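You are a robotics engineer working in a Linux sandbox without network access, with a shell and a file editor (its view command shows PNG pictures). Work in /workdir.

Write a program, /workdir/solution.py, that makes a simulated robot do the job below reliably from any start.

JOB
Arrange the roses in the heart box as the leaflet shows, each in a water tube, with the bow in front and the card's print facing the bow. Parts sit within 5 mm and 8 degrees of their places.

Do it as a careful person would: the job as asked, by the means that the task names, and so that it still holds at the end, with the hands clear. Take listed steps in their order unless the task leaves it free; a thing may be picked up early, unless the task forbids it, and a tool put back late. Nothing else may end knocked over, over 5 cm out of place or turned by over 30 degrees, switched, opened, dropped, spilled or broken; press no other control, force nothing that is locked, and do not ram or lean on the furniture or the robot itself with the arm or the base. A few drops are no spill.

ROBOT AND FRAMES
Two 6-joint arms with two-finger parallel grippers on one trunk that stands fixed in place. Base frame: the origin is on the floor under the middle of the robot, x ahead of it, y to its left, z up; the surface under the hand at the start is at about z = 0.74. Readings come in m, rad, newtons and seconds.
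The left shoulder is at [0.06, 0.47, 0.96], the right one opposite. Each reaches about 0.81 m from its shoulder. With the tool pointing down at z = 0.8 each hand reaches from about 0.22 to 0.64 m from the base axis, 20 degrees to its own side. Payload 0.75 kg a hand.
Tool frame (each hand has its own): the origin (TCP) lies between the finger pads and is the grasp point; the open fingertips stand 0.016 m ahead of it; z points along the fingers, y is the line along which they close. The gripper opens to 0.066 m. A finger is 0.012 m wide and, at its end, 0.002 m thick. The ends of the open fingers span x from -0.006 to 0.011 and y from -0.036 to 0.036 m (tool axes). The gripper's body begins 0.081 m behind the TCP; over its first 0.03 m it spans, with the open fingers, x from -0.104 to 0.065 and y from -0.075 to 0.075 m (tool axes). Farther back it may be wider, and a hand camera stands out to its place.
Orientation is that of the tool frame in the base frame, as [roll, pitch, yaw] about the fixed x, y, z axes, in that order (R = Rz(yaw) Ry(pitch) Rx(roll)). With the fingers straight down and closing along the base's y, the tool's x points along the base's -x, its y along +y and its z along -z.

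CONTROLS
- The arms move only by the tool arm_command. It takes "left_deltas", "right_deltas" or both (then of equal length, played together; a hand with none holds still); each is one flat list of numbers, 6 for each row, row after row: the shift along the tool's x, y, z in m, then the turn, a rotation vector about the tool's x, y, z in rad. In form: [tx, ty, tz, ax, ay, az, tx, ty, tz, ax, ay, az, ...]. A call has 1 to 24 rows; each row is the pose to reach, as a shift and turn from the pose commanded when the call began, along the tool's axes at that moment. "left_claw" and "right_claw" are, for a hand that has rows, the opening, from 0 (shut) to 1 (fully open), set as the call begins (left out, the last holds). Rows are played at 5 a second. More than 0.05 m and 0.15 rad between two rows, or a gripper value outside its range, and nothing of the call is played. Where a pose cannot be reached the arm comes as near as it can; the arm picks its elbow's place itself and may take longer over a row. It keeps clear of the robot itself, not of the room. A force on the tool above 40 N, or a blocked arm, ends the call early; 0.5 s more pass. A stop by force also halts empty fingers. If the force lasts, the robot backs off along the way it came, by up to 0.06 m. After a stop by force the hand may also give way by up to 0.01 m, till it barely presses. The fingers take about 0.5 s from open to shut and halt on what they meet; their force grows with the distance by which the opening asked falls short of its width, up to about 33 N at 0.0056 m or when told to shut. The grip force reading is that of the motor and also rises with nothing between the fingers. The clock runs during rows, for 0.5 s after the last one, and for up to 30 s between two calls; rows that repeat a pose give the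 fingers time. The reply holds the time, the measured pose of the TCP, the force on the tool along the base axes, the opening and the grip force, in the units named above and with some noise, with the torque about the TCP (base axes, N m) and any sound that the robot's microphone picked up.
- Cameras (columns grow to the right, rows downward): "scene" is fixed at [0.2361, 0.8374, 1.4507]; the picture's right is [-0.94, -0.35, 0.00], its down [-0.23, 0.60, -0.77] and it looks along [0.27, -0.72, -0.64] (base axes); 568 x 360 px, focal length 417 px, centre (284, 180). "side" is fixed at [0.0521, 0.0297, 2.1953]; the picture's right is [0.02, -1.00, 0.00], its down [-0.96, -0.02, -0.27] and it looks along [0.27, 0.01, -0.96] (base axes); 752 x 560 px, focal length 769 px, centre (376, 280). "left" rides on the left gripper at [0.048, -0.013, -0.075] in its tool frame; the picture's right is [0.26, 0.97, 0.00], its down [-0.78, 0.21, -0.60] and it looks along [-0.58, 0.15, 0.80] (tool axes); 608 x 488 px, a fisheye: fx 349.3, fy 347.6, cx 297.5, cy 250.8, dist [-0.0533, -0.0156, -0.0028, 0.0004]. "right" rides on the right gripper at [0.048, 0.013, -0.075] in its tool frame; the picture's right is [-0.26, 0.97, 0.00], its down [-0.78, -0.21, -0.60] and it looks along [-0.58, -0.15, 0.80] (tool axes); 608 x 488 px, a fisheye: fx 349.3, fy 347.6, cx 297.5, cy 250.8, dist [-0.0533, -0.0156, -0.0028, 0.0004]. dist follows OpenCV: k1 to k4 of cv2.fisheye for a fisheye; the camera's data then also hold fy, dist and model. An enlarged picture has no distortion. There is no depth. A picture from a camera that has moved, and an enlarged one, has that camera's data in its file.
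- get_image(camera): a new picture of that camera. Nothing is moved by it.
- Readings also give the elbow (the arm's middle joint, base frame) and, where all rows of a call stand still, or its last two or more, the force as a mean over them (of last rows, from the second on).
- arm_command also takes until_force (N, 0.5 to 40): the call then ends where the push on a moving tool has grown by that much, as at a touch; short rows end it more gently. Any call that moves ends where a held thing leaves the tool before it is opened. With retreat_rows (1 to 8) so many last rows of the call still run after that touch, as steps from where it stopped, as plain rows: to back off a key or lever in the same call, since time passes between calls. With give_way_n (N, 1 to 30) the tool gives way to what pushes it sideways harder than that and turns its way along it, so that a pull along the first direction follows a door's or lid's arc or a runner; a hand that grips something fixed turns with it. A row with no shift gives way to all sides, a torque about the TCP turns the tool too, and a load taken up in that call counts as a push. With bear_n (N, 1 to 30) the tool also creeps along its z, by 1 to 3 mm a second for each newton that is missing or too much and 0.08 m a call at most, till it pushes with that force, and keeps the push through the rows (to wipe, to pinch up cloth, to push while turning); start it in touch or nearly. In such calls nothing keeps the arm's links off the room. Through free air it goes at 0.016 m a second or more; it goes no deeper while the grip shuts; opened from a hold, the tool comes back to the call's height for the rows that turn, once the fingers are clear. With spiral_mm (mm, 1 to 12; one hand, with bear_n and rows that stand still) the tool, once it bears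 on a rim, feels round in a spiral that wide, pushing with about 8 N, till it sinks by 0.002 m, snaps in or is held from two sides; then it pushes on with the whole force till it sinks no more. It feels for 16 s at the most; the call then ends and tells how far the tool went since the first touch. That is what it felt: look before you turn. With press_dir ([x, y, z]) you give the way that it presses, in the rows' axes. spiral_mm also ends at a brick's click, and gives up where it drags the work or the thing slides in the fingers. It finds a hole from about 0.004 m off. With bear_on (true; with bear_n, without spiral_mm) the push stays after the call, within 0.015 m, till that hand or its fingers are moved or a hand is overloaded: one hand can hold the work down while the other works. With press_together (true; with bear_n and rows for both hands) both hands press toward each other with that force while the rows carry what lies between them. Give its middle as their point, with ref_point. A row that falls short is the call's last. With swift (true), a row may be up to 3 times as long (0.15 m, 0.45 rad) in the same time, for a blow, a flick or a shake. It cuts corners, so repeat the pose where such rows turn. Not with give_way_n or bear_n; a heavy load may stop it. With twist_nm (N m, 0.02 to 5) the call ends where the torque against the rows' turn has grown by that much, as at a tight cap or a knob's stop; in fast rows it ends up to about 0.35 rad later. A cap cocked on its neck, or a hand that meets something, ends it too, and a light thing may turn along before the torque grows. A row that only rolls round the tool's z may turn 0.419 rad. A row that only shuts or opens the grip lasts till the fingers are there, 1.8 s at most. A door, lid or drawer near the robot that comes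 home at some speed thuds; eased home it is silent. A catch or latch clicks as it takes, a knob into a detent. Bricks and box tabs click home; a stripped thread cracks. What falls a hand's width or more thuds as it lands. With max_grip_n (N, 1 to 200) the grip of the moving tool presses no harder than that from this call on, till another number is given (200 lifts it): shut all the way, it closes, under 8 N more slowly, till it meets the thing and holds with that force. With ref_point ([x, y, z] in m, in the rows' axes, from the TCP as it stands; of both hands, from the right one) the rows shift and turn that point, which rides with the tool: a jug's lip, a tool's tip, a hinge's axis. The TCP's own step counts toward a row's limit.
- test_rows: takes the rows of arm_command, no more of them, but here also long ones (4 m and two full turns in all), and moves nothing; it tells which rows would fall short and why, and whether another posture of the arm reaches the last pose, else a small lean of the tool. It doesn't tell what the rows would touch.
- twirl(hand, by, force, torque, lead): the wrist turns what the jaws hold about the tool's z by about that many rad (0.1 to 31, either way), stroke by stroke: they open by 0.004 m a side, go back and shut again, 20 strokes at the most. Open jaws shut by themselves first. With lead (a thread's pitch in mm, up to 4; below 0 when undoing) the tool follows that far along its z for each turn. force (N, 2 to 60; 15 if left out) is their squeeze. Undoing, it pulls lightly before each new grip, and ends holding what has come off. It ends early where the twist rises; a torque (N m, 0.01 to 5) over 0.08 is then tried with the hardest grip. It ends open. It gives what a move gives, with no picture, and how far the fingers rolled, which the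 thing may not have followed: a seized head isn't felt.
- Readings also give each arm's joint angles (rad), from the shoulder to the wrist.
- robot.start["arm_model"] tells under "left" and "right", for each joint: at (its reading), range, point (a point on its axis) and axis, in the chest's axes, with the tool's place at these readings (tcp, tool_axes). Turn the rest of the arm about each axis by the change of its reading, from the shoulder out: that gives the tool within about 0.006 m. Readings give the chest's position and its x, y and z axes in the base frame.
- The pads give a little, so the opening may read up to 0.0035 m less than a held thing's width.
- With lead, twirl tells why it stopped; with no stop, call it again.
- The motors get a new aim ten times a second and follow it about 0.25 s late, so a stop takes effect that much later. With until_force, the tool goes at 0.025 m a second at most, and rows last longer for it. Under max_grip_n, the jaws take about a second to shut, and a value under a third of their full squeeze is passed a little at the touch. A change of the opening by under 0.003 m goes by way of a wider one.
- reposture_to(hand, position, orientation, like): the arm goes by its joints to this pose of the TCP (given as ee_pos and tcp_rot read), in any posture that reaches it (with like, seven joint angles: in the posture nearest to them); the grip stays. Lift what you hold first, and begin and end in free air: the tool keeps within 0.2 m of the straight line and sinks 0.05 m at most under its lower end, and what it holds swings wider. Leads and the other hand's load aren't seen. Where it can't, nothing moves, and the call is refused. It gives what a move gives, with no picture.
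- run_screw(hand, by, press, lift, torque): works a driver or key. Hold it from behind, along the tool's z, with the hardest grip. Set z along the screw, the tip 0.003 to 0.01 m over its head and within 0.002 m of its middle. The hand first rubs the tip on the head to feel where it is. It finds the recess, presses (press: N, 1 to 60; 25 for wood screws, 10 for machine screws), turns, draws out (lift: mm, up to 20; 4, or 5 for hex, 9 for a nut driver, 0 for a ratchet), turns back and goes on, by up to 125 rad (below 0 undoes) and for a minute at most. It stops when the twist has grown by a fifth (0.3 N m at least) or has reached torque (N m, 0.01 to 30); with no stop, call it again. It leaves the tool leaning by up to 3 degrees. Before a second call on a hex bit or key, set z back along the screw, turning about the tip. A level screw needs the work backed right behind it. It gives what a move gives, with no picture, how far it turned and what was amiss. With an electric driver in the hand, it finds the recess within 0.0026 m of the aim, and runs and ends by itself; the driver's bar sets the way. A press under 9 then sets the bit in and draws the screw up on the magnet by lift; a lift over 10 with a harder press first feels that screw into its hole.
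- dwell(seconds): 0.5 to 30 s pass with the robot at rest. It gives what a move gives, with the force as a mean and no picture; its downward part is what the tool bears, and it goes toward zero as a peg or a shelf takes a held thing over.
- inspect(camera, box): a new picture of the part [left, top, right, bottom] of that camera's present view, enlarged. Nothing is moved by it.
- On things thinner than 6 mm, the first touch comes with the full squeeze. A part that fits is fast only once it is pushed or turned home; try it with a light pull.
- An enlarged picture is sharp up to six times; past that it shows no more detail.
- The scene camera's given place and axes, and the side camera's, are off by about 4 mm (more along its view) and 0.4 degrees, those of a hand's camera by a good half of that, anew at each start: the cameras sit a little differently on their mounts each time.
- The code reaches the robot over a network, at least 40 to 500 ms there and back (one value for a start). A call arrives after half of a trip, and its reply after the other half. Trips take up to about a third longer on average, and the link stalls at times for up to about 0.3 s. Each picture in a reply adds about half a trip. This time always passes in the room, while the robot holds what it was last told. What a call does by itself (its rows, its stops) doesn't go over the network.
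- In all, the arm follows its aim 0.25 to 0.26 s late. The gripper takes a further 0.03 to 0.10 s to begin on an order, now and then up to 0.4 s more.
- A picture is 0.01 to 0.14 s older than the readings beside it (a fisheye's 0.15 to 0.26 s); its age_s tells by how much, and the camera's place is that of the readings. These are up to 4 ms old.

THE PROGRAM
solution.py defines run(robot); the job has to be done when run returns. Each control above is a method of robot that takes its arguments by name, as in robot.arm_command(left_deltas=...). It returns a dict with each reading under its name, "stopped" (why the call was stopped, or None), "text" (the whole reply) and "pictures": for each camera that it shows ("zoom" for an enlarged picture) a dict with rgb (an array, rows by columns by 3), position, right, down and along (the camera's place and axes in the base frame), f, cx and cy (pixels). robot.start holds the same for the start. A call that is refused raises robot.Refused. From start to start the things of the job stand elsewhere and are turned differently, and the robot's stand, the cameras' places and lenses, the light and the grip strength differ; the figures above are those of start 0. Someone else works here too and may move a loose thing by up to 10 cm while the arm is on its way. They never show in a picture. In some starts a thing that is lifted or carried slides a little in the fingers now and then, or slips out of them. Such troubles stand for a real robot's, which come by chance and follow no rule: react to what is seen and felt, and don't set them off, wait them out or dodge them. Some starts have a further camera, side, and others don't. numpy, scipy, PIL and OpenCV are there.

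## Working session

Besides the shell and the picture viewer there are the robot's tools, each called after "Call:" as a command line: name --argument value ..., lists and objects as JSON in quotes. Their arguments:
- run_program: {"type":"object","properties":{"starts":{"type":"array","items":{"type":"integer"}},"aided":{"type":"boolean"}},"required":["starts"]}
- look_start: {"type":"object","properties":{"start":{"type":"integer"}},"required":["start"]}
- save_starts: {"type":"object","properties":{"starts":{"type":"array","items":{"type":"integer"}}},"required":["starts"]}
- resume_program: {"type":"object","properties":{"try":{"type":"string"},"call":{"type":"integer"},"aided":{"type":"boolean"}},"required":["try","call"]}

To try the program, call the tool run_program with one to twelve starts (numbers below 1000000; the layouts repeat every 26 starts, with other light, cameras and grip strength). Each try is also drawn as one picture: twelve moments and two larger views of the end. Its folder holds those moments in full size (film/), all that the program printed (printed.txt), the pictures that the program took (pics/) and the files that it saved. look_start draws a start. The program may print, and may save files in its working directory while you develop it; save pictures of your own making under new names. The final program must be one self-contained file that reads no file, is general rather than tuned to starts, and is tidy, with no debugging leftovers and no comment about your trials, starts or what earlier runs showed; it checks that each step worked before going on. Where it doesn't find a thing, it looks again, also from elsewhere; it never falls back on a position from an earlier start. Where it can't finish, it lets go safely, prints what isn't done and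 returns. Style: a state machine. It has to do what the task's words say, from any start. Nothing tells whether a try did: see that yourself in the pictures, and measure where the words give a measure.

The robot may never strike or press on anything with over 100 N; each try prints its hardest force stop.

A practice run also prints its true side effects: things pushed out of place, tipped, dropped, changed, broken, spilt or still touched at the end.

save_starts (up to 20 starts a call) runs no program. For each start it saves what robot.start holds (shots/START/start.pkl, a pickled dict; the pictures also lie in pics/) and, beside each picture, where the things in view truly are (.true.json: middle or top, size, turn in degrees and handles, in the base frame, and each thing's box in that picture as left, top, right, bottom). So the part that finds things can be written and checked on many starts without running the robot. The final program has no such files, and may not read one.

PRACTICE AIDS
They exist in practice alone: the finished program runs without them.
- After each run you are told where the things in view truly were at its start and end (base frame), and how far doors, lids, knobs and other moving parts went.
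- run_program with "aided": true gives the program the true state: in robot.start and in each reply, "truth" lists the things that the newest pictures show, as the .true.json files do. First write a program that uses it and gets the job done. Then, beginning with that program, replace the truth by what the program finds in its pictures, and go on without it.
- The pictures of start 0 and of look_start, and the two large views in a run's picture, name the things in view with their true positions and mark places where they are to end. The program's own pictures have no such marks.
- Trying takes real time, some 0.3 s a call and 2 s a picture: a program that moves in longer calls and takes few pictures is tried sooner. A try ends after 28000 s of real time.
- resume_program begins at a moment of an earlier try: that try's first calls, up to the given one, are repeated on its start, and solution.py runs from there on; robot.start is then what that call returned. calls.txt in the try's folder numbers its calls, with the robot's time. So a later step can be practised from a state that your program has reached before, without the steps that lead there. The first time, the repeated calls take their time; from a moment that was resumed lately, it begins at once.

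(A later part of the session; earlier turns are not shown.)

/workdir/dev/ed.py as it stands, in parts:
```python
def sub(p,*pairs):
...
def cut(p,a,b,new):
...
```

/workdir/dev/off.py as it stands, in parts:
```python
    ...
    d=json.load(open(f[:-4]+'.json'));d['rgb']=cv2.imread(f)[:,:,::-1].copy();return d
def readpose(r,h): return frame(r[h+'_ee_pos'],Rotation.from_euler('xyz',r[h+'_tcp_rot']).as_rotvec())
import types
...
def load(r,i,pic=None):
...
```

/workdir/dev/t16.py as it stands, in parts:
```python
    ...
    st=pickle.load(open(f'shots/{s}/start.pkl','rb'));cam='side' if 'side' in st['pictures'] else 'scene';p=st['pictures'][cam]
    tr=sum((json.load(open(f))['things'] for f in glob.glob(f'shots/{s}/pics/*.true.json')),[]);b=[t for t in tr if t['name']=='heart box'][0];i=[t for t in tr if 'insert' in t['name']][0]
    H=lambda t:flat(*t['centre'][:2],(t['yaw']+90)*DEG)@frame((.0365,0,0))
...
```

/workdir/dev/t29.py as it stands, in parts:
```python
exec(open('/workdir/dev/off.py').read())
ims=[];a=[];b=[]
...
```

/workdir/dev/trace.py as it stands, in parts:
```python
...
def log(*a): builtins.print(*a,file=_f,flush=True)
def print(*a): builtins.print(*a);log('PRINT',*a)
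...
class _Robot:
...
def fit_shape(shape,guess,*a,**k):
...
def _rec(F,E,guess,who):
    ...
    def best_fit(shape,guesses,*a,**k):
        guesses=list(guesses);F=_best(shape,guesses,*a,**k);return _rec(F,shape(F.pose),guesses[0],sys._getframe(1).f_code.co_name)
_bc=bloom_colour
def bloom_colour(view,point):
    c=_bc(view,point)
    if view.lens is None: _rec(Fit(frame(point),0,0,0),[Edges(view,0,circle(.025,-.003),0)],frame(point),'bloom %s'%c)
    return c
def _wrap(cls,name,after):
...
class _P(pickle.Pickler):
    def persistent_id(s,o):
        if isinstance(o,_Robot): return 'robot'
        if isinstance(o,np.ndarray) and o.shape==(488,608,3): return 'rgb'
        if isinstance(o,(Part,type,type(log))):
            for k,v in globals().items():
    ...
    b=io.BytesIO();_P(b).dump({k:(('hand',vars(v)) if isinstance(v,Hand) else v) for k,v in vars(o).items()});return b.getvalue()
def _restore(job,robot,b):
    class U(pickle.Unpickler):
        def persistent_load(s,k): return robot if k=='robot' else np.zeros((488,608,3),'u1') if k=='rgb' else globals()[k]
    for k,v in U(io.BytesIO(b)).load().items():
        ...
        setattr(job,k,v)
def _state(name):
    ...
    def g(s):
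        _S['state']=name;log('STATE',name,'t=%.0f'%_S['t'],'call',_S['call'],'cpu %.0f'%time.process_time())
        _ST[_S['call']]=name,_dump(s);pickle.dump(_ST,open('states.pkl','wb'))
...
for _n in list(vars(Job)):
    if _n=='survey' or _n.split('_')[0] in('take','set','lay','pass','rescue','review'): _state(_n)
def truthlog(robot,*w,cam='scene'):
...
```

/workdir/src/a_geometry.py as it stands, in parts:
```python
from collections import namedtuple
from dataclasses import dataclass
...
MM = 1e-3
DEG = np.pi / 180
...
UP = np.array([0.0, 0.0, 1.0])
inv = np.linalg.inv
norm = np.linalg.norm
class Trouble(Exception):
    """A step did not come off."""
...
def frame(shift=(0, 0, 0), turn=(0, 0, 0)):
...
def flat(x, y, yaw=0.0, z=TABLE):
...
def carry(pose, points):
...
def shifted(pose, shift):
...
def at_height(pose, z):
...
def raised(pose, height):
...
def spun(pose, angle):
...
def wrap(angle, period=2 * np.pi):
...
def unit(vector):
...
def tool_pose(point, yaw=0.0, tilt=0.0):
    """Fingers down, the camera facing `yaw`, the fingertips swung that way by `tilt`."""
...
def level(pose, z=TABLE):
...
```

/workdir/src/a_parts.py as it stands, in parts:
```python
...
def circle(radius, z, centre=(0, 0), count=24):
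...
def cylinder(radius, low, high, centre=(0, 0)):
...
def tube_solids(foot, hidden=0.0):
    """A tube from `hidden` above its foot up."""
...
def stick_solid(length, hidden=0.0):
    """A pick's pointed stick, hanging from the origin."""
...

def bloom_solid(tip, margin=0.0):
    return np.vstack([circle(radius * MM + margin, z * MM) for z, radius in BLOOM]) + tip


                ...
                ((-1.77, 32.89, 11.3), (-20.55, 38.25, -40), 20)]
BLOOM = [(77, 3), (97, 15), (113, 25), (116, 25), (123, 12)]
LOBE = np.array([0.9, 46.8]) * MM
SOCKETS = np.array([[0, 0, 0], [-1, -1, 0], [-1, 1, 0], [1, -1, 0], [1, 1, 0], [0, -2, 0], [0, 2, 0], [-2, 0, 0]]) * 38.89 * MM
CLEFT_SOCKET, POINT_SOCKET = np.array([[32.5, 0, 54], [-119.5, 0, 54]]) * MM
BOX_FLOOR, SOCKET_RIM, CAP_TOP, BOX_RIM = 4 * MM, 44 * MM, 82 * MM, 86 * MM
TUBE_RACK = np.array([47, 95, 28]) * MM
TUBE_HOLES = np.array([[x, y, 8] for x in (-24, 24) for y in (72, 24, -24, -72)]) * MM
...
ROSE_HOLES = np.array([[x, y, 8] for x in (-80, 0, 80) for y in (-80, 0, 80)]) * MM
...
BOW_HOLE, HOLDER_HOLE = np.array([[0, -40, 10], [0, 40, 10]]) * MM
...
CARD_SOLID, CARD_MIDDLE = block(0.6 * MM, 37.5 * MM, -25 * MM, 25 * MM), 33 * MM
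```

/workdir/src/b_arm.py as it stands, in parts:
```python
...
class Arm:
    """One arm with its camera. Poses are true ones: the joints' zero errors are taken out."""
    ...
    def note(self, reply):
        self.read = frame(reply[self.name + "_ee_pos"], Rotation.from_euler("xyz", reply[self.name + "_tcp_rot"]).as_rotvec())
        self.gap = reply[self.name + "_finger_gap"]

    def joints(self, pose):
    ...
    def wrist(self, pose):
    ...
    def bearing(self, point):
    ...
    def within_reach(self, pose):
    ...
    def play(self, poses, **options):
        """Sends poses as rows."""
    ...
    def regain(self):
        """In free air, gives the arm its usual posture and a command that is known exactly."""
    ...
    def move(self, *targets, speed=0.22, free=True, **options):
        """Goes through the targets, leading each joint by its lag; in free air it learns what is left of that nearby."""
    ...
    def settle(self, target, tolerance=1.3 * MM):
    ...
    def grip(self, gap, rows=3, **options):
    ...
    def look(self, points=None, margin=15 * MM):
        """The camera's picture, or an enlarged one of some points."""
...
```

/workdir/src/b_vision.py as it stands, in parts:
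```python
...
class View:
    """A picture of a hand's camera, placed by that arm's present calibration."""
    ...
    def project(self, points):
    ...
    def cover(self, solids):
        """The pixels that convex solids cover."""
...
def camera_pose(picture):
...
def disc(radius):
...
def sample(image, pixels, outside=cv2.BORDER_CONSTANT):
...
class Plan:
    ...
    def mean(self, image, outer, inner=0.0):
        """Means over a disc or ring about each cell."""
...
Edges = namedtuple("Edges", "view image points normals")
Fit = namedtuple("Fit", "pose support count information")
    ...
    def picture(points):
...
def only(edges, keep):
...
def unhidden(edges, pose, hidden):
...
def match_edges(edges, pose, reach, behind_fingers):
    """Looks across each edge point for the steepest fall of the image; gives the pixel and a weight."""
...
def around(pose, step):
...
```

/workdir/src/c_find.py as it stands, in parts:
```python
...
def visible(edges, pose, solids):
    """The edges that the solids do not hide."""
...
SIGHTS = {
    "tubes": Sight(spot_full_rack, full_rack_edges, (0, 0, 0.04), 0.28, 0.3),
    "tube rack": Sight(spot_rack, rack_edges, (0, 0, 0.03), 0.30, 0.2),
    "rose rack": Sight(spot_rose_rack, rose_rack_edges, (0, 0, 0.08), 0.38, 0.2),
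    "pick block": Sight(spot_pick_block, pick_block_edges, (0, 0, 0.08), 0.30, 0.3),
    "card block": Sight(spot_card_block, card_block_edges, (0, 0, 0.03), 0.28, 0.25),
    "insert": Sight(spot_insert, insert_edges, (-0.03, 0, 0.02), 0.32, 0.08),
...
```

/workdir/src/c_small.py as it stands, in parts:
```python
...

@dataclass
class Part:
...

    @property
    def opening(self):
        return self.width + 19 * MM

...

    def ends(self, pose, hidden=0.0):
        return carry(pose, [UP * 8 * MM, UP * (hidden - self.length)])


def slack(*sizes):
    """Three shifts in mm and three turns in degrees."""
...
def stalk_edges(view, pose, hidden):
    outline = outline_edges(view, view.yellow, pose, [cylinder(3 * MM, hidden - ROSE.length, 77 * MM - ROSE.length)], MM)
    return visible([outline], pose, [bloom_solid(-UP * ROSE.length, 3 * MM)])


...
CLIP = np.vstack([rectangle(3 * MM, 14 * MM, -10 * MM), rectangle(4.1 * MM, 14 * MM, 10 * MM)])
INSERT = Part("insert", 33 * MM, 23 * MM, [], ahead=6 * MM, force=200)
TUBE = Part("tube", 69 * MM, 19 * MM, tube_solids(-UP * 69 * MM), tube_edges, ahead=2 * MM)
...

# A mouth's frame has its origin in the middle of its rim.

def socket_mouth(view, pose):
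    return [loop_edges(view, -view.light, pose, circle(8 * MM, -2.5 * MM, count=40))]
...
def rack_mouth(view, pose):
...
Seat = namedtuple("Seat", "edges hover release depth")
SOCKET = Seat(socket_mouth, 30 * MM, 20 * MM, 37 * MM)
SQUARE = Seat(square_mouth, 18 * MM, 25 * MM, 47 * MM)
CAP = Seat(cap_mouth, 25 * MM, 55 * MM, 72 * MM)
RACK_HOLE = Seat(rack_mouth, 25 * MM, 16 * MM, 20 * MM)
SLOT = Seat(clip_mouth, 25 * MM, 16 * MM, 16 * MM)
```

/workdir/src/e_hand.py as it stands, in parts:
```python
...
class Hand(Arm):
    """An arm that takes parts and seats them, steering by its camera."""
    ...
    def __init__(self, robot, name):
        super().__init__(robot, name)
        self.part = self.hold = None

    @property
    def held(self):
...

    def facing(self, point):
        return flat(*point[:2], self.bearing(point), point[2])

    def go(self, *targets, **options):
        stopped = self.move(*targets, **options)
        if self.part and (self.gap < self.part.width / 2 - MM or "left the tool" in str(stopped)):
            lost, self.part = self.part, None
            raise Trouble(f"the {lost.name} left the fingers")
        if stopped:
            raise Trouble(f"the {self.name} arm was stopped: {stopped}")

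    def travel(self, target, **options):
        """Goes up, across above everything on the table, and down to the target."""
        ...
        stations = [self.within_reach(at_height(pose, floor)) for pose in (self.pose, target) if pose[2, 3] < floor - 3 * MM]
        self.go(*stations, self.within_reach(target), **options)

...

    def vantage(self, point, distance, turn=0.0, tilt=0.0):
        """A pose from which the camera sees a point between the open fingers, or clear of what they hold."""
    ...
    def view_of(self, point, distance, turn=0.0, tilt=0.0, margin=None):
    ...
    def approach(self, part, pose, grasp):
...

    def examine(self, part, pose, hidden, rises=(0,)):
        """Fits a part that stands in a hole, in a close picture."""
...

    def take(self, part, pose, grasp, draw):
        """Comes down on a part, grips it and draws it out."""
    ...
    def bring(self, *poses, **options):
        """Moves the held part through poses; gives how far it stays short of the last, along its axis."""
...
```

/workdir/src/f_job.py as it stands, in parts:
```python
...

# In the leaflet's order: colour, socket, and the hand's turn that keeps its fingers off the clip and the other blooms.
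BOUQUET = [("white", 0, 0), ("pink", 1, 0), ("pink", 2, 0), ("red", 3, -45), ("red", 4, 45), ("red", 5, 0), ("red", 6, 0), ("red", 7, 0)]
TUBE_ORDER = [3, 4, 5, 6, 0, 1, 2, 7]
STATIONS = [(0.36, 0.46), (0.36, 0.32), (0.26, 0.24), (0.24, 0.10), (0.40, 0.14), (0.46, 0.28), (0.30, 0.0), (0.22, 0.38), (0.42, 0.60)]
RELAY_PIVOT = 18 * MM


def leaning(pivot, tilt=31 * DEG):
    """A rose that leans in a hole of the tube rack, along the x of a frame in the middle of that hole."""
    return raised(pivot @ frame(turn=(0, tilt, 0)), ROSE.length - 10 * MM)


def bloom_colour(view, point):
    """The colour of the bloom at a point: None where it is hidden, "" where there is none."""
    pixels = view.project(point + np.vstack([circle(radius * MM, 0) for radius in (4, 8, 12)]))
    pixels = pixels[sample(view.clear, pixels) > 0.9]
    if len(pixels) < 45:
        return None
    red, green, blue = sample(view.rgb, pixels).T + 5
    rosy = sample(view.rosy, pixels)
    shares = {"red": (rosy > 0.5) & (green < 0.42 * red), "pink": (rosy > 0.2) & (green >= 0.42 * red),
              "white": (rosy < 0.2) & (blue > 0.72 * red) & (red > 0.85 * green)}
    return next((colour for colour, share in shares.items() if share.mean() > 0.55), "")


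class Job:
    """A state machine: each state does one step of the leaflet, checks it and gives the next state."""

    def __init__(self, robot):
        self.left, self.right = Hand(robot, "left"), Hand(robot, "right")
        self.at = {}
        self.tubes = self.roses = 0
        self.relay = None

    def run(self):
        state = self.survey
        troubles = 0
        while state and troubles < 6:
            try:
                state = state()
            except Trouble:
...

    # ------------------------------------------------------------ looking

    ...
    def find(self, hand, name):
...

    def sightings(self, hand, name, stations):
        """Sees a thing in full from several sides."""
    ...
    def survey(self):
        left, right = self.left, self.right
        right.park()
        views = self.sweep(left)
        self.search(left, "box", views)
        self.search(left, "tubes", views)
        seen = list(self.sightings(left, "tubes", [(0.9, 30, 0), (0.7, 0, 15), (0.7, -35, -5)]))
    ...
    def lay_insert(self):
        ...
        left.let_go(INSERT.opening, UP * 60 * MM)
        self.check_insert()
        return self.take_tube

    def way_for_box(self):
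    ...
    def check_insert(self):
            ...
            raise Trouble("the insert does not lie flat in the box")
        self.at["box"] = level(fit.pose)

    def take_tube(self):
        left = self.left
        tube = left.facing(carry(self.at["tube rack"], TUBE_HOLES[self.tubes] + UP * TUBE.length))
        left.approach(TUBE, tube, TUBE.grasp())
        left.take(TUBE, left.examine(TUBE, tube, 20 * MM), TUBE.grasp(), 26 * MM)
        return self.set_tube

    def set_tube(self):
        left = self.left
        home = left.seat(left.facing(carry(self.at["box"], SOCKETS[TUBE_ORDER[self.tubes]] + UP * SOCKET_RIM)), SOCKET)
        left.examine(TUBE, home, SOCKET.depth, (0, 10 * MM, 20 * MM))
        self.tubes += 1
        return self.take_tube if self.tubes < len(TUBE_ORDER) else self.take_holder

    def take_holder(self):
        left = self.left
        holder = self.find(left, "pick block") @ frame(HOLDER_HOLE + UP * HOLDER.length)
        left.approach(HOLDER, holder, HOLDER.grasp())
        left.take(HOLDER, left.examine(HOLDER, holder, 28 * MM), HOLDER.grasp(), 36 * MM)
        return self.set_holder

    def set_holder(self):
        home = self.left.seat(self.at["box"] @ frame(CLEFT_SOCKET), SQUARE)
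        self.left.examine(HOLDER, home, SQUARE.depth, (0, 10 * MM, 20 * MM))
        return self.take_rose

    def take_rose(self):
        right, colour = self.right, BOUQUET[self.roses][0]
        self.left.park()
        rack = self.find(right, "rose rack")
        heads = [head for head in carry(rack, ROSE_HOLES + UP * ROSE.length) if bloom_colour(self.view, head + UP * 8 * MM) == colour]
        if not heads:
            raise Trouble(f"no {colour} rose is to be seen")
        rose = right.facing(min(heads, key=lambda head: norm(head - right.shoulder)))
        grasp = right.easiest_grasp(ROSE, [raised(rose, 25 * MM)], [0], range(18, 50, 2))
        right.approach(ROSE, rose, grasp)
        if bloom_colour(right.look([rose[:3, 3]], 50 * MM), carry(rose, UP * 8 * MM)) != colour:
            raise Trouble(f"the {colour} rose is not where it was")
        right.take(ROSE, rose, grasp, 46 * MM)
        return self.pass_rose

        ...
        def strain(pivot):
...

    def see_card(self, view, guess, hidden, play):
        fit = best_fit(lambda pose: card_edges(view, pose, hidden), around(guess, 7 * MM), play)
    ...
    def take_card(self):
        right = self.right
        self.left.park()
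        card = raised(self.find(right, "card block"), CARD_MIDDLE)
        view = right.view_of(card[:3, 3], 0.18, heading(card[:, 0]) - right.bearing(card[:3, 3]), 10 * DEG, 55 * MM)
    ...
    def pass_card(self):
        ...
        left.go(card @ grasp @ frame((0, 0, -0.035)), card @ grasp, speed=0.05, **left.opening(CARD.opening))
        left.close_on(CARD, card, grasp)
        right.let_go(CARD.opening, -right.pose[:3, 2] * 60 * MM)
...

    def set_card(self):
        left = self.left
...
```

View /workdir/out/a.png

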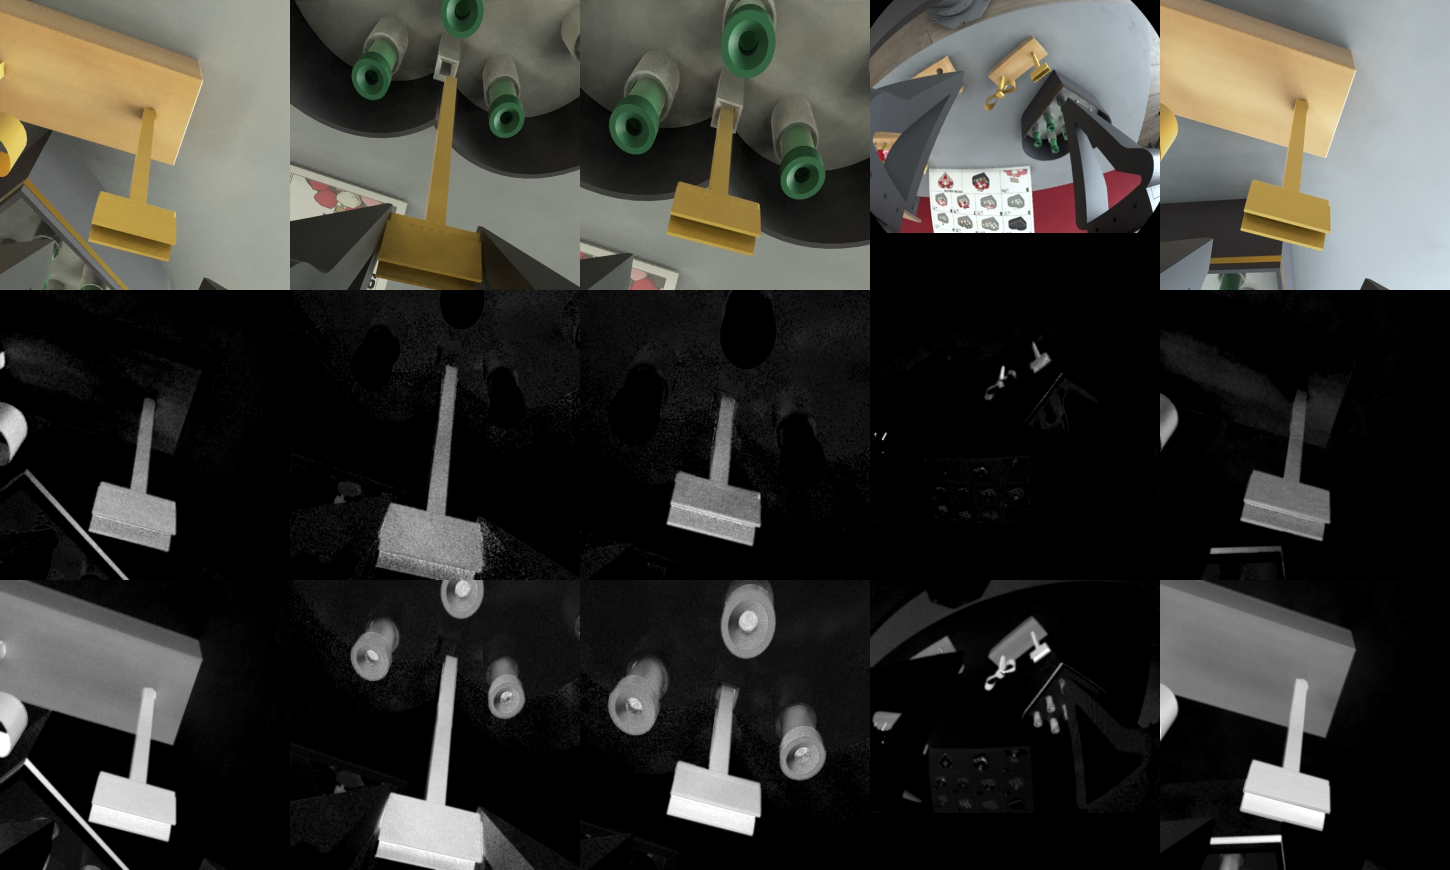

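```bash
cd /workdir; cat > /tmp/p.py <<'E'
import sys;sys.path.insert(0,'/workdir/dev')
from ed import *
sub('src/a_parts.py','''def bloom_solid(''','''def stalk_solid(tip, hidden=0.0):
    return np.vstack([circle(1.5 * MM, hidden), cylinder(3 * MM, max(hidden, 5 * MM), 77 * MM)]) + tip


def bloom_solid(''','BLOOM = [(77, 3), (97, 15), (113, 25), (116, 25), (123, 12)]','BLOOM = [(79, 4), (89, 14), (113, 25), (116, 25), (123, 12)]')
cut('src/c_small.py','@dataclass','    @property\n    def opening','''@dataclass(eq=False)
class Part:
    """A part's frame has z up its length; `edges` gives its outline from some height above its tip up."""
    name: str
    length: float  # from the origin down to the tip
    top: float  # from the origin up
    width: float  # between the fingers
    body: list = None
    edges: Callable = None
    play: tuple = None  # how far it may sit off in the fingers, in mm and degrees
    ahead: float = 4 * MM  # of the tool's origin, where it is gripped
    lean: float = 15 * DEG
    force: float = 25

''')
sub('src/c_small.py','view.yellow, pose, [cylinder(3 * MM, hidden - ROSE.length, 77 * MM - ROSE.length)], MM)','view.leafy, pose, [stalk_solid(-UP * ROSE.length, hidden)], MM)',
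'''        return carry(pose, [UP * 8 * MM, UP * (hidden - self.length)])
''','''        return carry(pose, [UP * self.top, UP * (hidden - self.length)])

    def pointed_edges(self, view, pose, hidden):
        """The outline with its lower end counted several times, since only that shows a swing toward the camera."""
        outline, *others = self.edges(view, pose, hidden)
        down = unit(np.diff(view.project(self.ends(pose)), axis=0)[0])
        end = only(outline, (outline.normals @ down > 0.5) & (outline.points[:, 2] < hidden - self.length + 6 * MM))
        return [outline] + others + [end] * (len(outline.points) // (2 * len(end.points) + 1))
''')
cut('src/c_small.py','INSERT = Part','\n\n# A mouth','''INSERT = Part("insert", 33 * MM, 7 * MM, 23 * MM, ahead=6 * MM, force=200)
TUBE = Part("tube", 69 * MM, 6 * MM, 18 * MM, tube_solids(-UP * 69 * MM), tube_edges, (0, 0.5, 2, 1.5, 4, 0), 3 * MM)
HOLDER = Part("card holder", 135 * MM, 10 * MM, 27 * MM, [stick_solid(135 * MM), CLIP], holder_edges, (0, 0.5, 2, 1.5, 4, 2), 5 * MM)
BOW = Part("bow", 103 * MM, 6 * MM, 13 * MM, [stick_solid(103 * MM)], bow_edges, (0, 0.3, 0, 1.5, 4, 0), 7 * MM, 22 * DEG)
ROSE = Part("rose", 109 * MM, 14 * MM, 45 * MM, [stalk_solid(-UP * 109 * MM), bloom_solid(-UP * 109 * MM, 2 * MM)], stalk_edges,
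            (0, 0.5, 0, 3, 5, 0), lean=18 * DEG, force=8)
CARD = Part("card", 25 * MM, 25 * MM, 1.3 * MM, [CARD_SOLID], card_edges, (0, 2, 2, 3, 1, 1))
''')
sub('src/c_small.py','55 * MM, 72 * MM)','57 * MM, 69 * MM)','SOCKET = Seat(socket_mouth, 30 * MM, 20 * MM','SOCKET = Seat(socket_mouth, 28 * MM, 18 * MM',
'RACK_HOLE = Seat(rack_mouth, 25 * MM, 16 * MM, 20 * MM)','RACK_HOLE = Seat(rack_mouth, 25 * MM, 19 * MM, 20 * MM)')

sub('src/e_hand.py','''        self.part = self.hold = None
''','''        self.part = self.hold = None
        self.regain()
''')
cut('src/e_hand.py','    def facing','    def travel','''    def facing(self, point):
        return flat(*point[:2], self.bearing(point), point[2])

    def note(self, reply):
        super().note(reply)
        if self.part and (self.gap < self.part.width / 2 - MM or "left the tool" in str(reply["stopped"])):
            lost, self.part, self.command = self.part, None, self.read
            raise Trouble(f"the {lost.name} left the fingers")

''')
s=open('/workdir/src/e_hand.py').read().replace('self.go(','self.move(');open('/workdir/src/e_hand.py','w').write(s)
s=open('/workdir/src/f_job.py').read().replace('.go(','.move(');open('/workdir/src/f_job.py','w').write(s)
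sub('src/e_hand.py','''        super().__init__(robot, name)
        self.part = self.hold = None
        self.regain()
''','''        self.part = self.hold = None
        super().__init__(robot, name)
''')
cut('src/e_hand.py','    def travel','    def vantage','''    def clear_of(self, *poses):
        """Poses above those that are too low to travel at."""
        floor = self.CLEAR + (self.part.length if self.part else 15 * MM)
        return [self.within_reach(at_height(pose, floor)) for pose in poses if pose[2, 3] < floor - 3 * MM]

    def travel(self, target, **options):
        """Goes up, across above everything on the table, and down to the target."""
        self.move(*self.clear_of(self.pose, target), self.within_reach(target), **options)

    def park(self):
        side = np.sign(self.shoulder[1])
        place = tool_pose((0.36, 0.38 * side, 1.03), -0.3 * side)
        if norm((self.pose - place)[:3, 3]) > 0.04:
            self.travel(place)

    def withdraw(self):
        """Rises from wherever a step broke off; empty fingers open first."""
        if not self.part:
            self.grip(self.gap + 12 * MM)
        for pose in self.clear_of(self.pose):
            self.move(pose, speed=0.08, free=False)
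        self.regain()

''')
cut('src/e_hand.py','    def examine','    def take(','''    def examine(self, part, pose, hidden):
        """Fits a part that stands in a hole, in a close picture."""
        view = self.look(part.ends(pose, hidden), 25 * MM)
        fit = best_fit(lambda pose: part.edges(view, pose, hidden), around(pose, 7 * MM), slack(4, 4, 0, 0.5, 0.5, part.play[5]))
        if fit.support < 0.55:
            raise Trouble(f"the {part.name} is not where it should be")
        return fit.pose

    def height_over(self, part, home, hidden):
        """How far a part stands above its place, in a close picture; None if it is not there."""
        view = self.look(part.ends(raised(home, 10 * MM), hidden), 30 * MM)
        fit = best_fit(lambda pose: part.edges(view, pose, hidden - (pose - home)[2, 3]),
                       [raised(home, rise) for rise in np.arange(0, hidden - 5 * MM, 7 * MM)], slack(0.03, 0.7, 5, 0.5, 0.05, part.play[5]))
        return (fit.pose - home)[2, 3] if fit.support > 0.5 else None

''')
cut('src/e_hand.py','    def sight',None,'''    def fit_held(self, view, hidden, swings):
        guesses = [self.held @ frame(turn=(0, angle * DEG, 0)) for angle in swings]
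        return best_fit(lambda pose: self.part.pointed_edges(view, pose, hidden), guesses, slack(*self.part.play))

    def sight(self, mouth, seat, screens):
        """Measures the held part and the mouth below it in one picture."""
        part = self.part
        view = self.look(np.vstack([carry(self.held, part.body[0]), mouth[:3, 3]]), 20 * MM)
        held = self.fit_held(view, 0, sorted(range(-21, 22, 3), key=abs))
        if held.support < 0.5:
            raise Trouble(f"the {part.name} sits wrong in the fingers")
        self.hold = inv(view.tool) @ held.pose
        hidden = cv2.dilate(view.cover([carry(held.pose, solid) for solid in part.body] + list(screens)), disc(4))
        found = best_fit(lambda pose: [unhidden(edges, pose, hidden) for edges in seat.edges(view, pose)], around(mouth, 7 * MM),
                         slack(4, 4, 0, 0, 0, 0))
        return found.pose if found.support > 0.55 and found.count > 24 else None

    def enter(self, mouth, seat, screens=(), slant=np.eye(4)):
        """Steers the held part's tip into a mouth; gives the mouth as seen."""
        length, dip = self.part.length, 12 * MM
        for attempt in range(4):
            hover = raised(mouth @ slant, length + seat.hover) @ inv(self.hold) @ frame((-6 * MM, 0, 0))
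            if attempt:
                self.bring(raised(self.held, seat.hover), hover @ self.hold, speed=0.06)
            else:
                self.travel(hover)
            seen = self.sight(mouth, seat, screens)
            if seen is None or norm(carry(inv(seen @ slant) @ self.held, -UP * length)[:2]) > 14 * MM:
                continue
            mouth, rim = seen, raised(seen @ slant, length)
            self.bring(raised(rim, 11 * MM), raised(rim, 5 * MM), speed=0.05)
            self.settle(raised(rim, 5 * MM) @ inv(self.hold))
            if self.bring(raised(rim, -dip), speed=0.025, free=False) < 6 * MM and self.is_in(mouth, seat):
                return mouth
        raise Trouble(f"the {self.part.name} does not go in")

    def is_in(self, mouth, seat):
        """Whether the held part is seen to end in a mouth, and not beside it."""
        hidden = self.part.length + carry(inv(self.held), mouth[:3, 3])[2]
        fit = self.fit_held(self.look(self.part.ends(self.held)), hidden - 3 * MM, (0, -3, 3, -6, 6))
        self.off = norm((self.part.ends(fit.pose, hidden)[1] - mouth[:3, 3])[:2])
        return True

    def let_go(self, gap, way):
        self.part = None
        self.grip(gap, 4)
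        self.move(self.within_reach(shifted(self.pose, way)), speed=0.08)

    def seat(self, mouth, seat, screens=(), slant=np.eye(4)):
        """Puts the held part into a mouth and lets go; gives the mouth as seen."""
        mouth = self.enter(mouth, seat, screens, slant)
        self.bring(raised(mouth @ slant, self.part.length - seat.release), speed=0.04, free=False)
        self.let_go(self.gap + 13 * MM, (mouth @ slant)[:3, 2] * 35 * MM)
        return mouth

    def press(self, part, home, rise):
        """Pushes a part that stands proud home with the shut fingertips."""
        down = home @ tool_pose(UP * (part.top - 4 * MM), 0, 10 * DEG) @ frame((-3.5 * MM, 0, -15 * MM))
        self.travel(shifted(down, UP * (rise + 15 * MM)), **self.opening(0))
        self.move(down, speed=0.02, free=False)
''')

cut('src/f_job.py','# In the leaflet','    # ------------------------------------------------------------ looking','''# In the leaflet's order: colour, socket, and the hand's turn that keeps its fingers off the clip and the other blooms.
BOUQUET = [("white", 0, 0), ("pink", 1, 0), ("pink", 2, 0), ("red", 3, -45), ("red", 4, 45), ("red", 5, 0), ("red", 6, 0), ("red", 7, 0)]
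TUBE_ORDER = [3, 4, 5, 6, 0, 1, 2, 7]
STATIONS = [(0.36, 0.46), (0.36, 0.32), (0.26, 0.24), (0.24, 0.10), (0.40, 0.14), (0.46, 0.28), (0.30, 0.0), (0.22, 0.38), (0.42, 0.60)]

# `place` is the mouth that the part goes into, in the box's frame; `take` is the state that fetches the part.
Step = namedtuple("Step", "name part seat place take colour", defaults=[None])

# A rose at rest in a hole of the tube rack, in the frame of a mouth whose x lies along a diagonal of the rack.
LEANING = raised(frame((0, 0, -6.6 * MM), (0, 40 * DEG, 0)), ROSE.length - 15.6 * MM)
SLANT = frame(turn=(0, 24 * DEG, 0))


def bloom_share(view, rose, colour, radius=12 * MM):
    """How much of the place of a rose's bloom has that colour."""
    pixels = view.project(carry(rose, np.vstack([circle(radius * size, 7 * MM) for size in (0.4, 0.75, 1)])))
    pixels = pixels[sample(view.clear, pixels) > 0.9]
    if len(pixels) < 45:
        return 0.0
    red, green, blue = sample(view.rgb, pixels).T + 5
    rosy = sample(view.rosy, pixels)
    return {"red": (rosy > 0.5) & (green < 0.42 * red), "pink": (rosy > 0.2) & (green >= 0.42 * red),
            "white": (rosy < 0.2) & (blue > 0.72 * red) & (red > 0.85 * green)}[colour].mean()


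class Job:
    """A state machine: each state does one thing, checks it and gives the next state; trouble leads to `recover`."""

    def __init__(self, robot):
        self.robot, self.left, self.right = robot, Hand(robot, "left"), Hand(robot, "right")
        self.at = {}
        self.view = self.relay = None
        self.stock = list(TUBE_HOLES)
        self.done = []
        self.steps = [
            Step("the insert", INSERT, None, None, self.take_insert),
            *[Step(f"tube {number + 1}", TUBE, SOCKET, frame(SOCKETS[socket] + UP * SOCKET_RIM), self.take_tube)
              for number, socket in enumerate(TUBE_ORDER)],
            Step("the card holder", HOLDER, SQUARE, frame(CLEFT_SOCKET), self.take_holder),
            *[Step(f"rose {number + 1} ({colour})", ROSE, CAP, frame(SOCKETS[socket] + UP * CAP_TOP, UP * turn * DEG), self.take_rose, colour)
              for number, (colour, socket, turn) in enumerate(BOUQUET)],
            Step("the bow", BOW, SQUARE, frame(POINT_SOCKET, -UP * 90 * DEG), self.take_bow),
            Step("the card", CARD, SLOT, frame(CLEFT_SOCKET + UP * (HOLDER.length + HOLDER.top - SQUARE.depth)), self.take_card)]

    @property
    def step(self):
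        return self.steps[0]

    def run(self):
        state, troubles = self.survey, Counter()
        while state:
            try:
                state = state()
            except (Trouble, self.robot.Refused) as trouble:
                troubles[len(self.steps)] += 1
                state = self.recover if troubles[len(self.steps)] < 4 else None

    def advance(self):
        self.done.append(self.steps.pop(0))
        return self.step.take if self.steps else self.review

    def use(self, hand):
        """Gives a hand the middle of the table."""
        (self.right if hand is self.left else self.left).park()
        return hand

    def blooms(self):
        """The solids of the blooms that are in the box, in its frame."""
        return [bloom_solid(step.place[:3, 3] - UP * CAP.depth, 3 * MM) for step in self.done if step.part is ROSE]

''')
sub('src/a_geometry.py','import namedtuple','import Counter, namedtuple')
sub('src/f_job.py','''        left, right = self.left, self.right
        right.park()
        views''','''        left, right = self.left, self.right
        left.regain()
        right.regain()
        right.park()
        views''','''        self.check_insert()
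        return self.take_tube
''','''        return self.check_insert
''','''        self.at["box"] = level(fit.pose)

''','''        self.at["box"] = level(fit.pose)
        return self.advance()

''')
cut('src/f_job.py','    def take_tube','    def see_card','''    def take_tube(self):
        left = self.left
        if not self.stock:
            raise Trouble("no tube is left in the rack")
        tube = left.facing(carry(self.at["tube rack"], self.stock.pop(0) + UP * TUBE.length))
        left.approach(TUBE, tube, TUBE.grasp())
        left.take(TUBE, left.examine(TUBE, tube, 20 * MM), TUBE.grasp(), 26 * MM)
        return self.set_part

    def set_part(self):
        step, box = self.step, self.at["box"]
        mouth = self.use(self.left).seat(box @ step.place, step.seat, [carry(box, bloom) for bloom in self.blooms()])
        self.at["box"] = mouth @ inv(step.place)
        return self.check_part

    def check_part(self):
        if not self.seated():
            raise Trouble(f"{self.step.name} is not in its place")
        return self.advance()

    def seated(self):
        """Whether the step's part, which the left hand is just above, sits in its place; one that stands proud is pushed home."""
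        left, (_, part, seat, place, _, colour) = self.left, self.step
        home = raised(self.at["box"] @ place, part.length - seat.depth)
        if colour:
            return bloom_share(left.look([home[:3, 3]], 50 * MM), home, colour, 18 * MM) > 0.55
        for _ in range(2):
            rise = left.height_over(part, home, seat.depth)
            if rise is None or rise < 4 * MM:
                return rise is not None
            left.press(part, home, rise)
            left.approach(part, home, part.grasp())
        return False

    def take_holder(self):
        left = self.left
        holder = self.find(left, "pick block") @ frame(HOLDER_HOLE + UP * HOLDER.length)
        left.approach(HOLDER, holder, HOLDER.grasp())
        left.take(HOLDER, left.examine(HOLDER, holder, 28 * MM), HOLDER.grasp(), 36 * MM)
        return self.set_part

    def recheck(self, hand, name):
        """Makes sure from where the hand is that a thing has not been moved."""
        view = hand.look()
        fit = fit_shape(lambda pose: SIGHTS[name].edges(view, pose), self.at[name], slack(2, 2, 0, 0, 0, 1))

    def take_rose(self):
        right, colour = self.use(self.right), self.step.colour
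        rack = self.find(right, "rose rack")
        roses = [right.facing(head) for head in carry(rack, ROSE_HOLES + UP * ROSE.length)]
        roses = [rose for rose in roses if bloom_share(self.view, rose, colour) > 0.55]
        if not roses:
            raise Trouble(f"no {colour} rose is to be seen")
        rose = min(roses, key=lambda rose: norm(rose[:3, 3] - right.shoulder))
        grasp = min((ROSE.grasp(lean=lean * DEG) for lean in range(18, 50, 4)),
                    key=lambda grasp: right.strain(raised(rose, 25 * MM) @ grasp) + self.plan_relay(grasp)[0])
        right.approach(ROSE, rose, grasp)
        self.recheck(right, "rose rack")
        if bloom_share(right.look([rose[:3, 3]], 50 * MM), rose, colour, 18 * MM) < 0.55:
            raise Trouble(f"the {colour} rose is not where it was")
        right.take(ROSE, rose, grasp, 46 * MM)
        return self.pass_rose

    def plan_relay(self, grasp):
        """The hole and lean in the tube rack that suit both hands best: their strain, the mouth, and the right hand's slant."""
        mouths = [self.at["tube rack"] @ flat(*hole[:2], angle * DEG, TUBE_RACK[2]) for hole in TUBE_HOLES for angle in (-135, -45, 135)]
        plans = []
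        for mouth in mouths:
            giving, turn = self.right.easiest_turn(raised(mouth @ SLANT, ROSE.length + 25 * MM), grasp, (0, -40, 40, 140, 180, 220))
            taking, _ = self.left.easiest_turn(raised(mouth @ LEANING, 35 * MM), ROSE.grasp(), (0, -45, 45))
            plans.append((giving + taking, mouth, spun(SLANT, turn)))
        return min(plans, key=lambda plan: plan[0])

    def pass_rose(self):
        """Stands the rose in the emptied tube rack, which both hands reach."""
        right = self.use(self.right)
        _, mouth, slant = self.plan_relay(inv(right.hold))
        self.relay = right.seat(mouth, RACK_HOLE, slant=slant)
        return self.take_over_rose

    def take_over_rose(self):
        left = self.use(self.left)
        views = [left.view_of(carry(self.relay @ LEANING, -UP * 50 * MM), 0.2, margin=80 * MM)]

        def edges(mouth):
            stalks = [part._replace(points=carry(LEANING, part.points)) for view in views for part in stalk_edges(view, mouth @ LEANING, 26 * MM)]
            return stalks + [part for view in views for part in visible(rack_mouth(view, mouth), mouth @ LEANING, ROSE.body)]

        fit = best_fit(edges, [spun(self.relay, angle * DEG) for angle in sorted(range(-180, 180, 15), key=abs)], slack(3, 3, 0, 0, 1, 15))
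        if fit.support < 0.6:
            raise Trouble("the rose does not stand in the tube rack")
        _, turn = left.easiest_turn(raised(fit.pose @ LEANING, 35 * MM), ROSE.grasp(), range(-180, 180, 15))
        left.approach(ROSE, spun(fit.pose @ LEANING, turn), ROSE.grasp())
        views.append(left.look(ROSE.ends(fit.pose @ LEANING)))
        fit = fit_shape(edges, fit.pose, slack(1, 1, 0, 0, 6, 10))
        if fit.support < 0.6:
            raise Trouble("the rose is not where it was")
        left.take(ROSE, spun(fit.pose @ LEANING, turn), ROSE.grasp(), 32 * MM)
        return self.set_part

    def take_bow(self):
        left = self.left
        bow = spun(self.find(left, "pick block") @ frame(BOW_HOLE + UP * BOW.length), -90 * DEG)
        left.approach(BOW, bow, BOW.grasp())
        self.recheck(left, "pick block")
        left.take(BOW, bow, BOW.grasp(), 36 * MM)
        return self.set_part

''')
sub('src/f_job.py','''        right = self.right
        self.left.park()
        card =''','''        right = self.use(self.right)
        card =''','''        right.park()
        return self.set_card''','        return self.set_part')
cut('src/f_job.py','    def set_card','\n\ndef run(','''    def review(self):
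        left = self.left
        left.view_of(carry(self.at["box"], (0.03, 0, 0.16)), 0.2, tilt=15 * DEG, margin=55 * MM)
        self.find(left, "box")
        left.park()

    def recover(self):
        """Finds out where the step's part and its place now are, and goes on from there."""
        left, right, step = self.left, self.right, self.step
        left.withdraw()
        right.withdraw()
        if "tube rack" not in self.at:
            return self.survey
        if step.part is INSERT:
            return self.lay_insert if left.part else self.take_insert
        if right.part is CARD:
            return self.pass_card
        if right.part:
            self.find(self.use(right), "tube rack")
            return self.pass_rose
        self.find(self.use(left), "box")
        if left.part:
            return self.set_part
        if step.part is TUBE:
            rack = self.find(left, "tube rack")
            self.stock = [hole for hole in TUBE_HOLES
                          if sample(self.view.green, self.view.project(carry(rack, circle(6 * MM, 73 * MM) + hole))).mean() > 0.5]
        return step.take
''')
sub('src/e_hand.py','    def facing(self','''    def easiest_turn(self, pose, grasp, turns):
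        """The least strain with which a round part is held, and the turn about its axis that gives it."""
        return min((self.strain(spun(pose, turn * DEG) @ grasp), turn * DEG) for turn in turns)

    def facing(self''')
sub('dev/trace.py','''_bc=bloom_colour
def bloom_colour(view,point):
    c=_bc(view,point)
    if view.lens is None: _rec(Fit(frame(point),0,0,0),[Edges(view,0,circle(.025,-.003),0)],frame(point),'bloom %s'%c)
    return c''','''_bc=bloom_share
def bloom_share(view,P,col,*a):
    c=_bc(view,P,col,*a)
    if view.lens is None: _rec(Fit(P,c,0,0),[Edges(view,0,circle(.025,.005),0)],P,'bloom %s'%col)
    return c''',"in('take','set',","in('take','set','check','recover',",
"_J=[]","_wrap(Hand,'is_in',lambda s,r,*a:log('    off %.1f'%(s.off*1e3)))\n_J=[]",
"log('STATE',name,'t","log('STATE',name,s.steps[0].name if s.steps else '','t",
"        if isinstance(o,_Robot): return 'robot'\n","        if isinstance(o,_Robot): return 'robot'\n        if isinstance(o,Step): return 'step:'+o.name\n",
"return robot if k=='robot' else","return robot if k=='robot' else steps[k[5:]] if k[:5]=='step:' else",
"def _restore(job,robot,b):\n","_init=Job.__init__\ndef _restore(job,robot,b):\n    global Hand\n    H=Hand;Hand=lambda *a:None;_init(job,robot);Hand=H;steps={s.name:s for s in job.steps}\n")
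E
python3 /tmp/p.py; cat > dev/h1.py <<'E'
_T=[]
def HOOK(job,name,r):
    if name in('survey','take_insert','check_insert','check_part','pass_rose','recover','review'):
        if not _T: _T.extend(job.robot.start.get('truth') or [])
        if not _T: return r
        cam='left' if name=='review' or (name=='check_part' and job.done[-1].part not in(TUBE,ROSE)) else 'side' if 'side' in job.robot.start['pictures'] else 'scene'
        for t in job.robot.get_image(camera=cam).get('truth') or []:
            if not any(o['name']==t['name'] and norm(np.subtract(o['centre'],t['centre']))<.003 for o in _T):
                _T.append(t);log('  TRUTH',t['name'],t['centre'],t['yaw'],t['tilt'])
    return r
E
dev/mk.sh dev/trace.py dev/h1.py
```

```text
(no output)
```

```bash
cd /workdir; cat > dev/mock.py <<'E'
"""mock.py [starts] : kinematic dry run; prints limit violations per state"""
exec(open('/workdir/dev/off.py').read())
import collections,time
np.set_printoptions(precision=2)
def layout(s):
    T=json.load(open(f'/workdir/shots/{s}/pics/000_scene.true.json'))['things']
    for c in('side','left','right'):
        f=f'/workdir/shots/{s}/pics/000_{c}.true.json'
        if os.path.exists(f): T+=[t for t in json.load(open(f))['things'] if not any(o['centre']==t['centre'] for o in T)]
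    H=lambda n:next(flat(*t['centre'][:2],(t['yaw']+90)*DEG)@frame((.0365,0,0)) for t in T if t['name']==n)
    W=dict(box=H('heart box'),insert=H('tube insert'));b=carry(W['box'],(-.0365,0,0))
    tu=[t for t in T if 'water' in t['name']];yaw=(tu[0]['yaw']+90)*DEG;loc=carry(inv(flat(0,0,yaw)),[t['centre'] for t in tu])
    W['tubes']=W['tube rack']=level(flat(0,0,yaw)@frame((loc.min(0)+loc.max(0))/2))
    ro=np.float32([t['centre'][:2] for t in T if 'rose' in t['name']]);(c,_,a)=cv2.minAreaRect(ro*1e3);W['rose rack']=flat(c[0]/1e3,c[1]/1e3,wrap(a*DEG,np.pi/2))
    W['pick block']=flat(b[0]-.2,b[1]+.22,(s%3-1)*20*DEG);W['card block']=flat(b[0]-.2,b[1]-.18,((s+2)%3-1)*35*DEG);W['roses']=list(ro)
    return W
class Mock:
    class Refused(Exception): pass
    def __init__(m,s):
        m.start=pickle.load(open(f'/workdir/shots/{s}/start.pkl','rb'));m.P={h:readpose(m.start,h) for h in('left','right')};m.gap=dict(left=.066,right=.066);m.t=0;m.bad=collections.defaultdict(dict)
        m.M={h:inv(m.P[h])@camera_pose(m.start['pictures'][h]) for h in m.P}
    def reply(m):
        r=dict(stopped=None,text='',time=m.t)
        for h,P in m.P.items(): r.update({h+'_ee_pos':P[:3,3],h+'_tcp_rot':Rotation.from_matrix(P[:3,:3]).as_euler('xyz'),h+'_finger_gap':m.gap[h]})
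        return r
    def flag(m,k,v):
        if v>0: d=m.bad[STATE[0]];d[k]=round(max(d.get(k,0),float(v)),3)
    def arm_command(m,**k):
        for h in m.P:
            if h+'_deltas' not in k: continue
            a=getattr(m.job,h);P0=m.P[h];q0=a.joints(P0)
            for r in np.reshape(k[h+'_deltas'],(-1,6)):
                P=m.P[h]=P0@frame(r[:3],r[3:]);q=a.joints(P);m.t+=.2;n=h[0]
                m.flag(n+'reach',norm(a.wrist(P))-.596);m.flag(n+'q4lo',.35-q[4]);m.flag(n+'q4hi',q[4]-2.15);m.flag(n+'q5',abs(q[5])-2.95);m.flag(n+'q1',q[1]-1.21);m.flag(n+'jump',abs(q-q0).max()-.35);q0=q
                body=carry(P,np.array([[x,y,z] for x,w in((-.104,.023),(-.04,.075),(.04,.075),(.065,.03)) for y in(-w,w) for z in(-.081,-.111)]))
                m.flag(n+'low',.81-body[:,2].min())
            m.t+=.7
            if h+'_claw' in k:
                g=k[h+'_claw']*.066;f=sys._getframe()
                while f and f.f_code.co_name!='close_on': f=f.f_back
                m.gap[h]=f.f_locals['part'].width if f and g==0 else g
        return m.reply()
    def reposture_to(m,hand,position,orientation,like): m.P[hand]=frame(position,Rotation.from_euler('xyz',orientation).as_rotvec());return m.reply()
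    def dwell(m,seconds): return m.reply()
    def get_image(m,camera):
        p=dict(m.start['pictures'][camera]);C=m.P[camera]@m.M[camera];p.update(position=C[:3,3],right=C[:3,0],down=C[:3,1],along=C[:3,2]);m.t+=.3;return dict(pictures={camera:p,'zoom':p})
    def inspect(m,camera,box):
        assert 0<=box[0]<box[2]<=608 and 0<=box[1]<box[3]<=488,box
        return m.get_image(camera)
STATE=[None]
for _n in('colour','light','green','gold','rosy','warm','yellow','leafy'): setattr(View,_n,np.zeros((488,608),'f4'))
def fit_shape(shape,guess,*a,**k):
    E=shape(guess);n=sum(len(match_edges(e._replace(image=View.light),guess,.002,True)[2]) for e in E);tot=sum(len(e.points) for e in E)
    f=sys._getframe(1)
    if f.f_code.co_name=='best_fit': f=f.f_back
    M.flag('few '+f.f_code.co_name,max(30,.4*tot)-n);return Fit(guess,1,99,0)
def best_fit(shape,guesses,*a,**k): return fit_shape(shape,list(guesses)[0])
def recognise(view,name,*a,**k): return Fit(M.job.at['box'] if name=='box' and 'box' in M.job.at else W[name],1,99,0)
def learn_camera(a,v): a.knows_fingers=True
def learn_joints(*a): return np.zeros(3)
def bloom_share(view,rose,colour,radius=None):
    d=norm(np.array(W['roses']+[(9,9)])-rose[:2,3],axis=1)
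    if radius and d.min()<.03: W['roses'].pop(d.argmin())
    return 1 if radius or d.min()<.03 else 0
Arm.lags=lambda s,q:np.zeros((2,6))
if os.path.exists('/workdir/dev/mock_more.py'): exec(open('/workdir/dev/mock_more.py').read())
for s in map(int,sys.argv[1:] or range(26)):
    W=layout(s);M=Mock(s);job=M.job=Job(M);st=job.survey;t0=time.time()
    while st: STATE[0]=st.__name__+(' '+job.step.part.name if st.__name__.endswith('part') else '');st=st()
    print(s,'t=%.0f cpu %.0f'%(M.t,time.time()-t0),dict(M.bad),flush=True)
E
timeout 560 python3 dev/mock.py 0 8 12 16 19
```

```text
Traceback (most recent call last):
  File "/workdir/dev/mock.py", line 69, in <module>
    while st: STATE[0]=st.__name__+(' '+job.step.part.name if st.__name__.endswith('part') else '');st=st()
                                                                                                       ~~^^
  File "/workdir/src/f_job.py", line 271, in take_rose
    raise Trouble(f"no {colour} rose is to be seen")
Trouble: no red rose is to be seen
```

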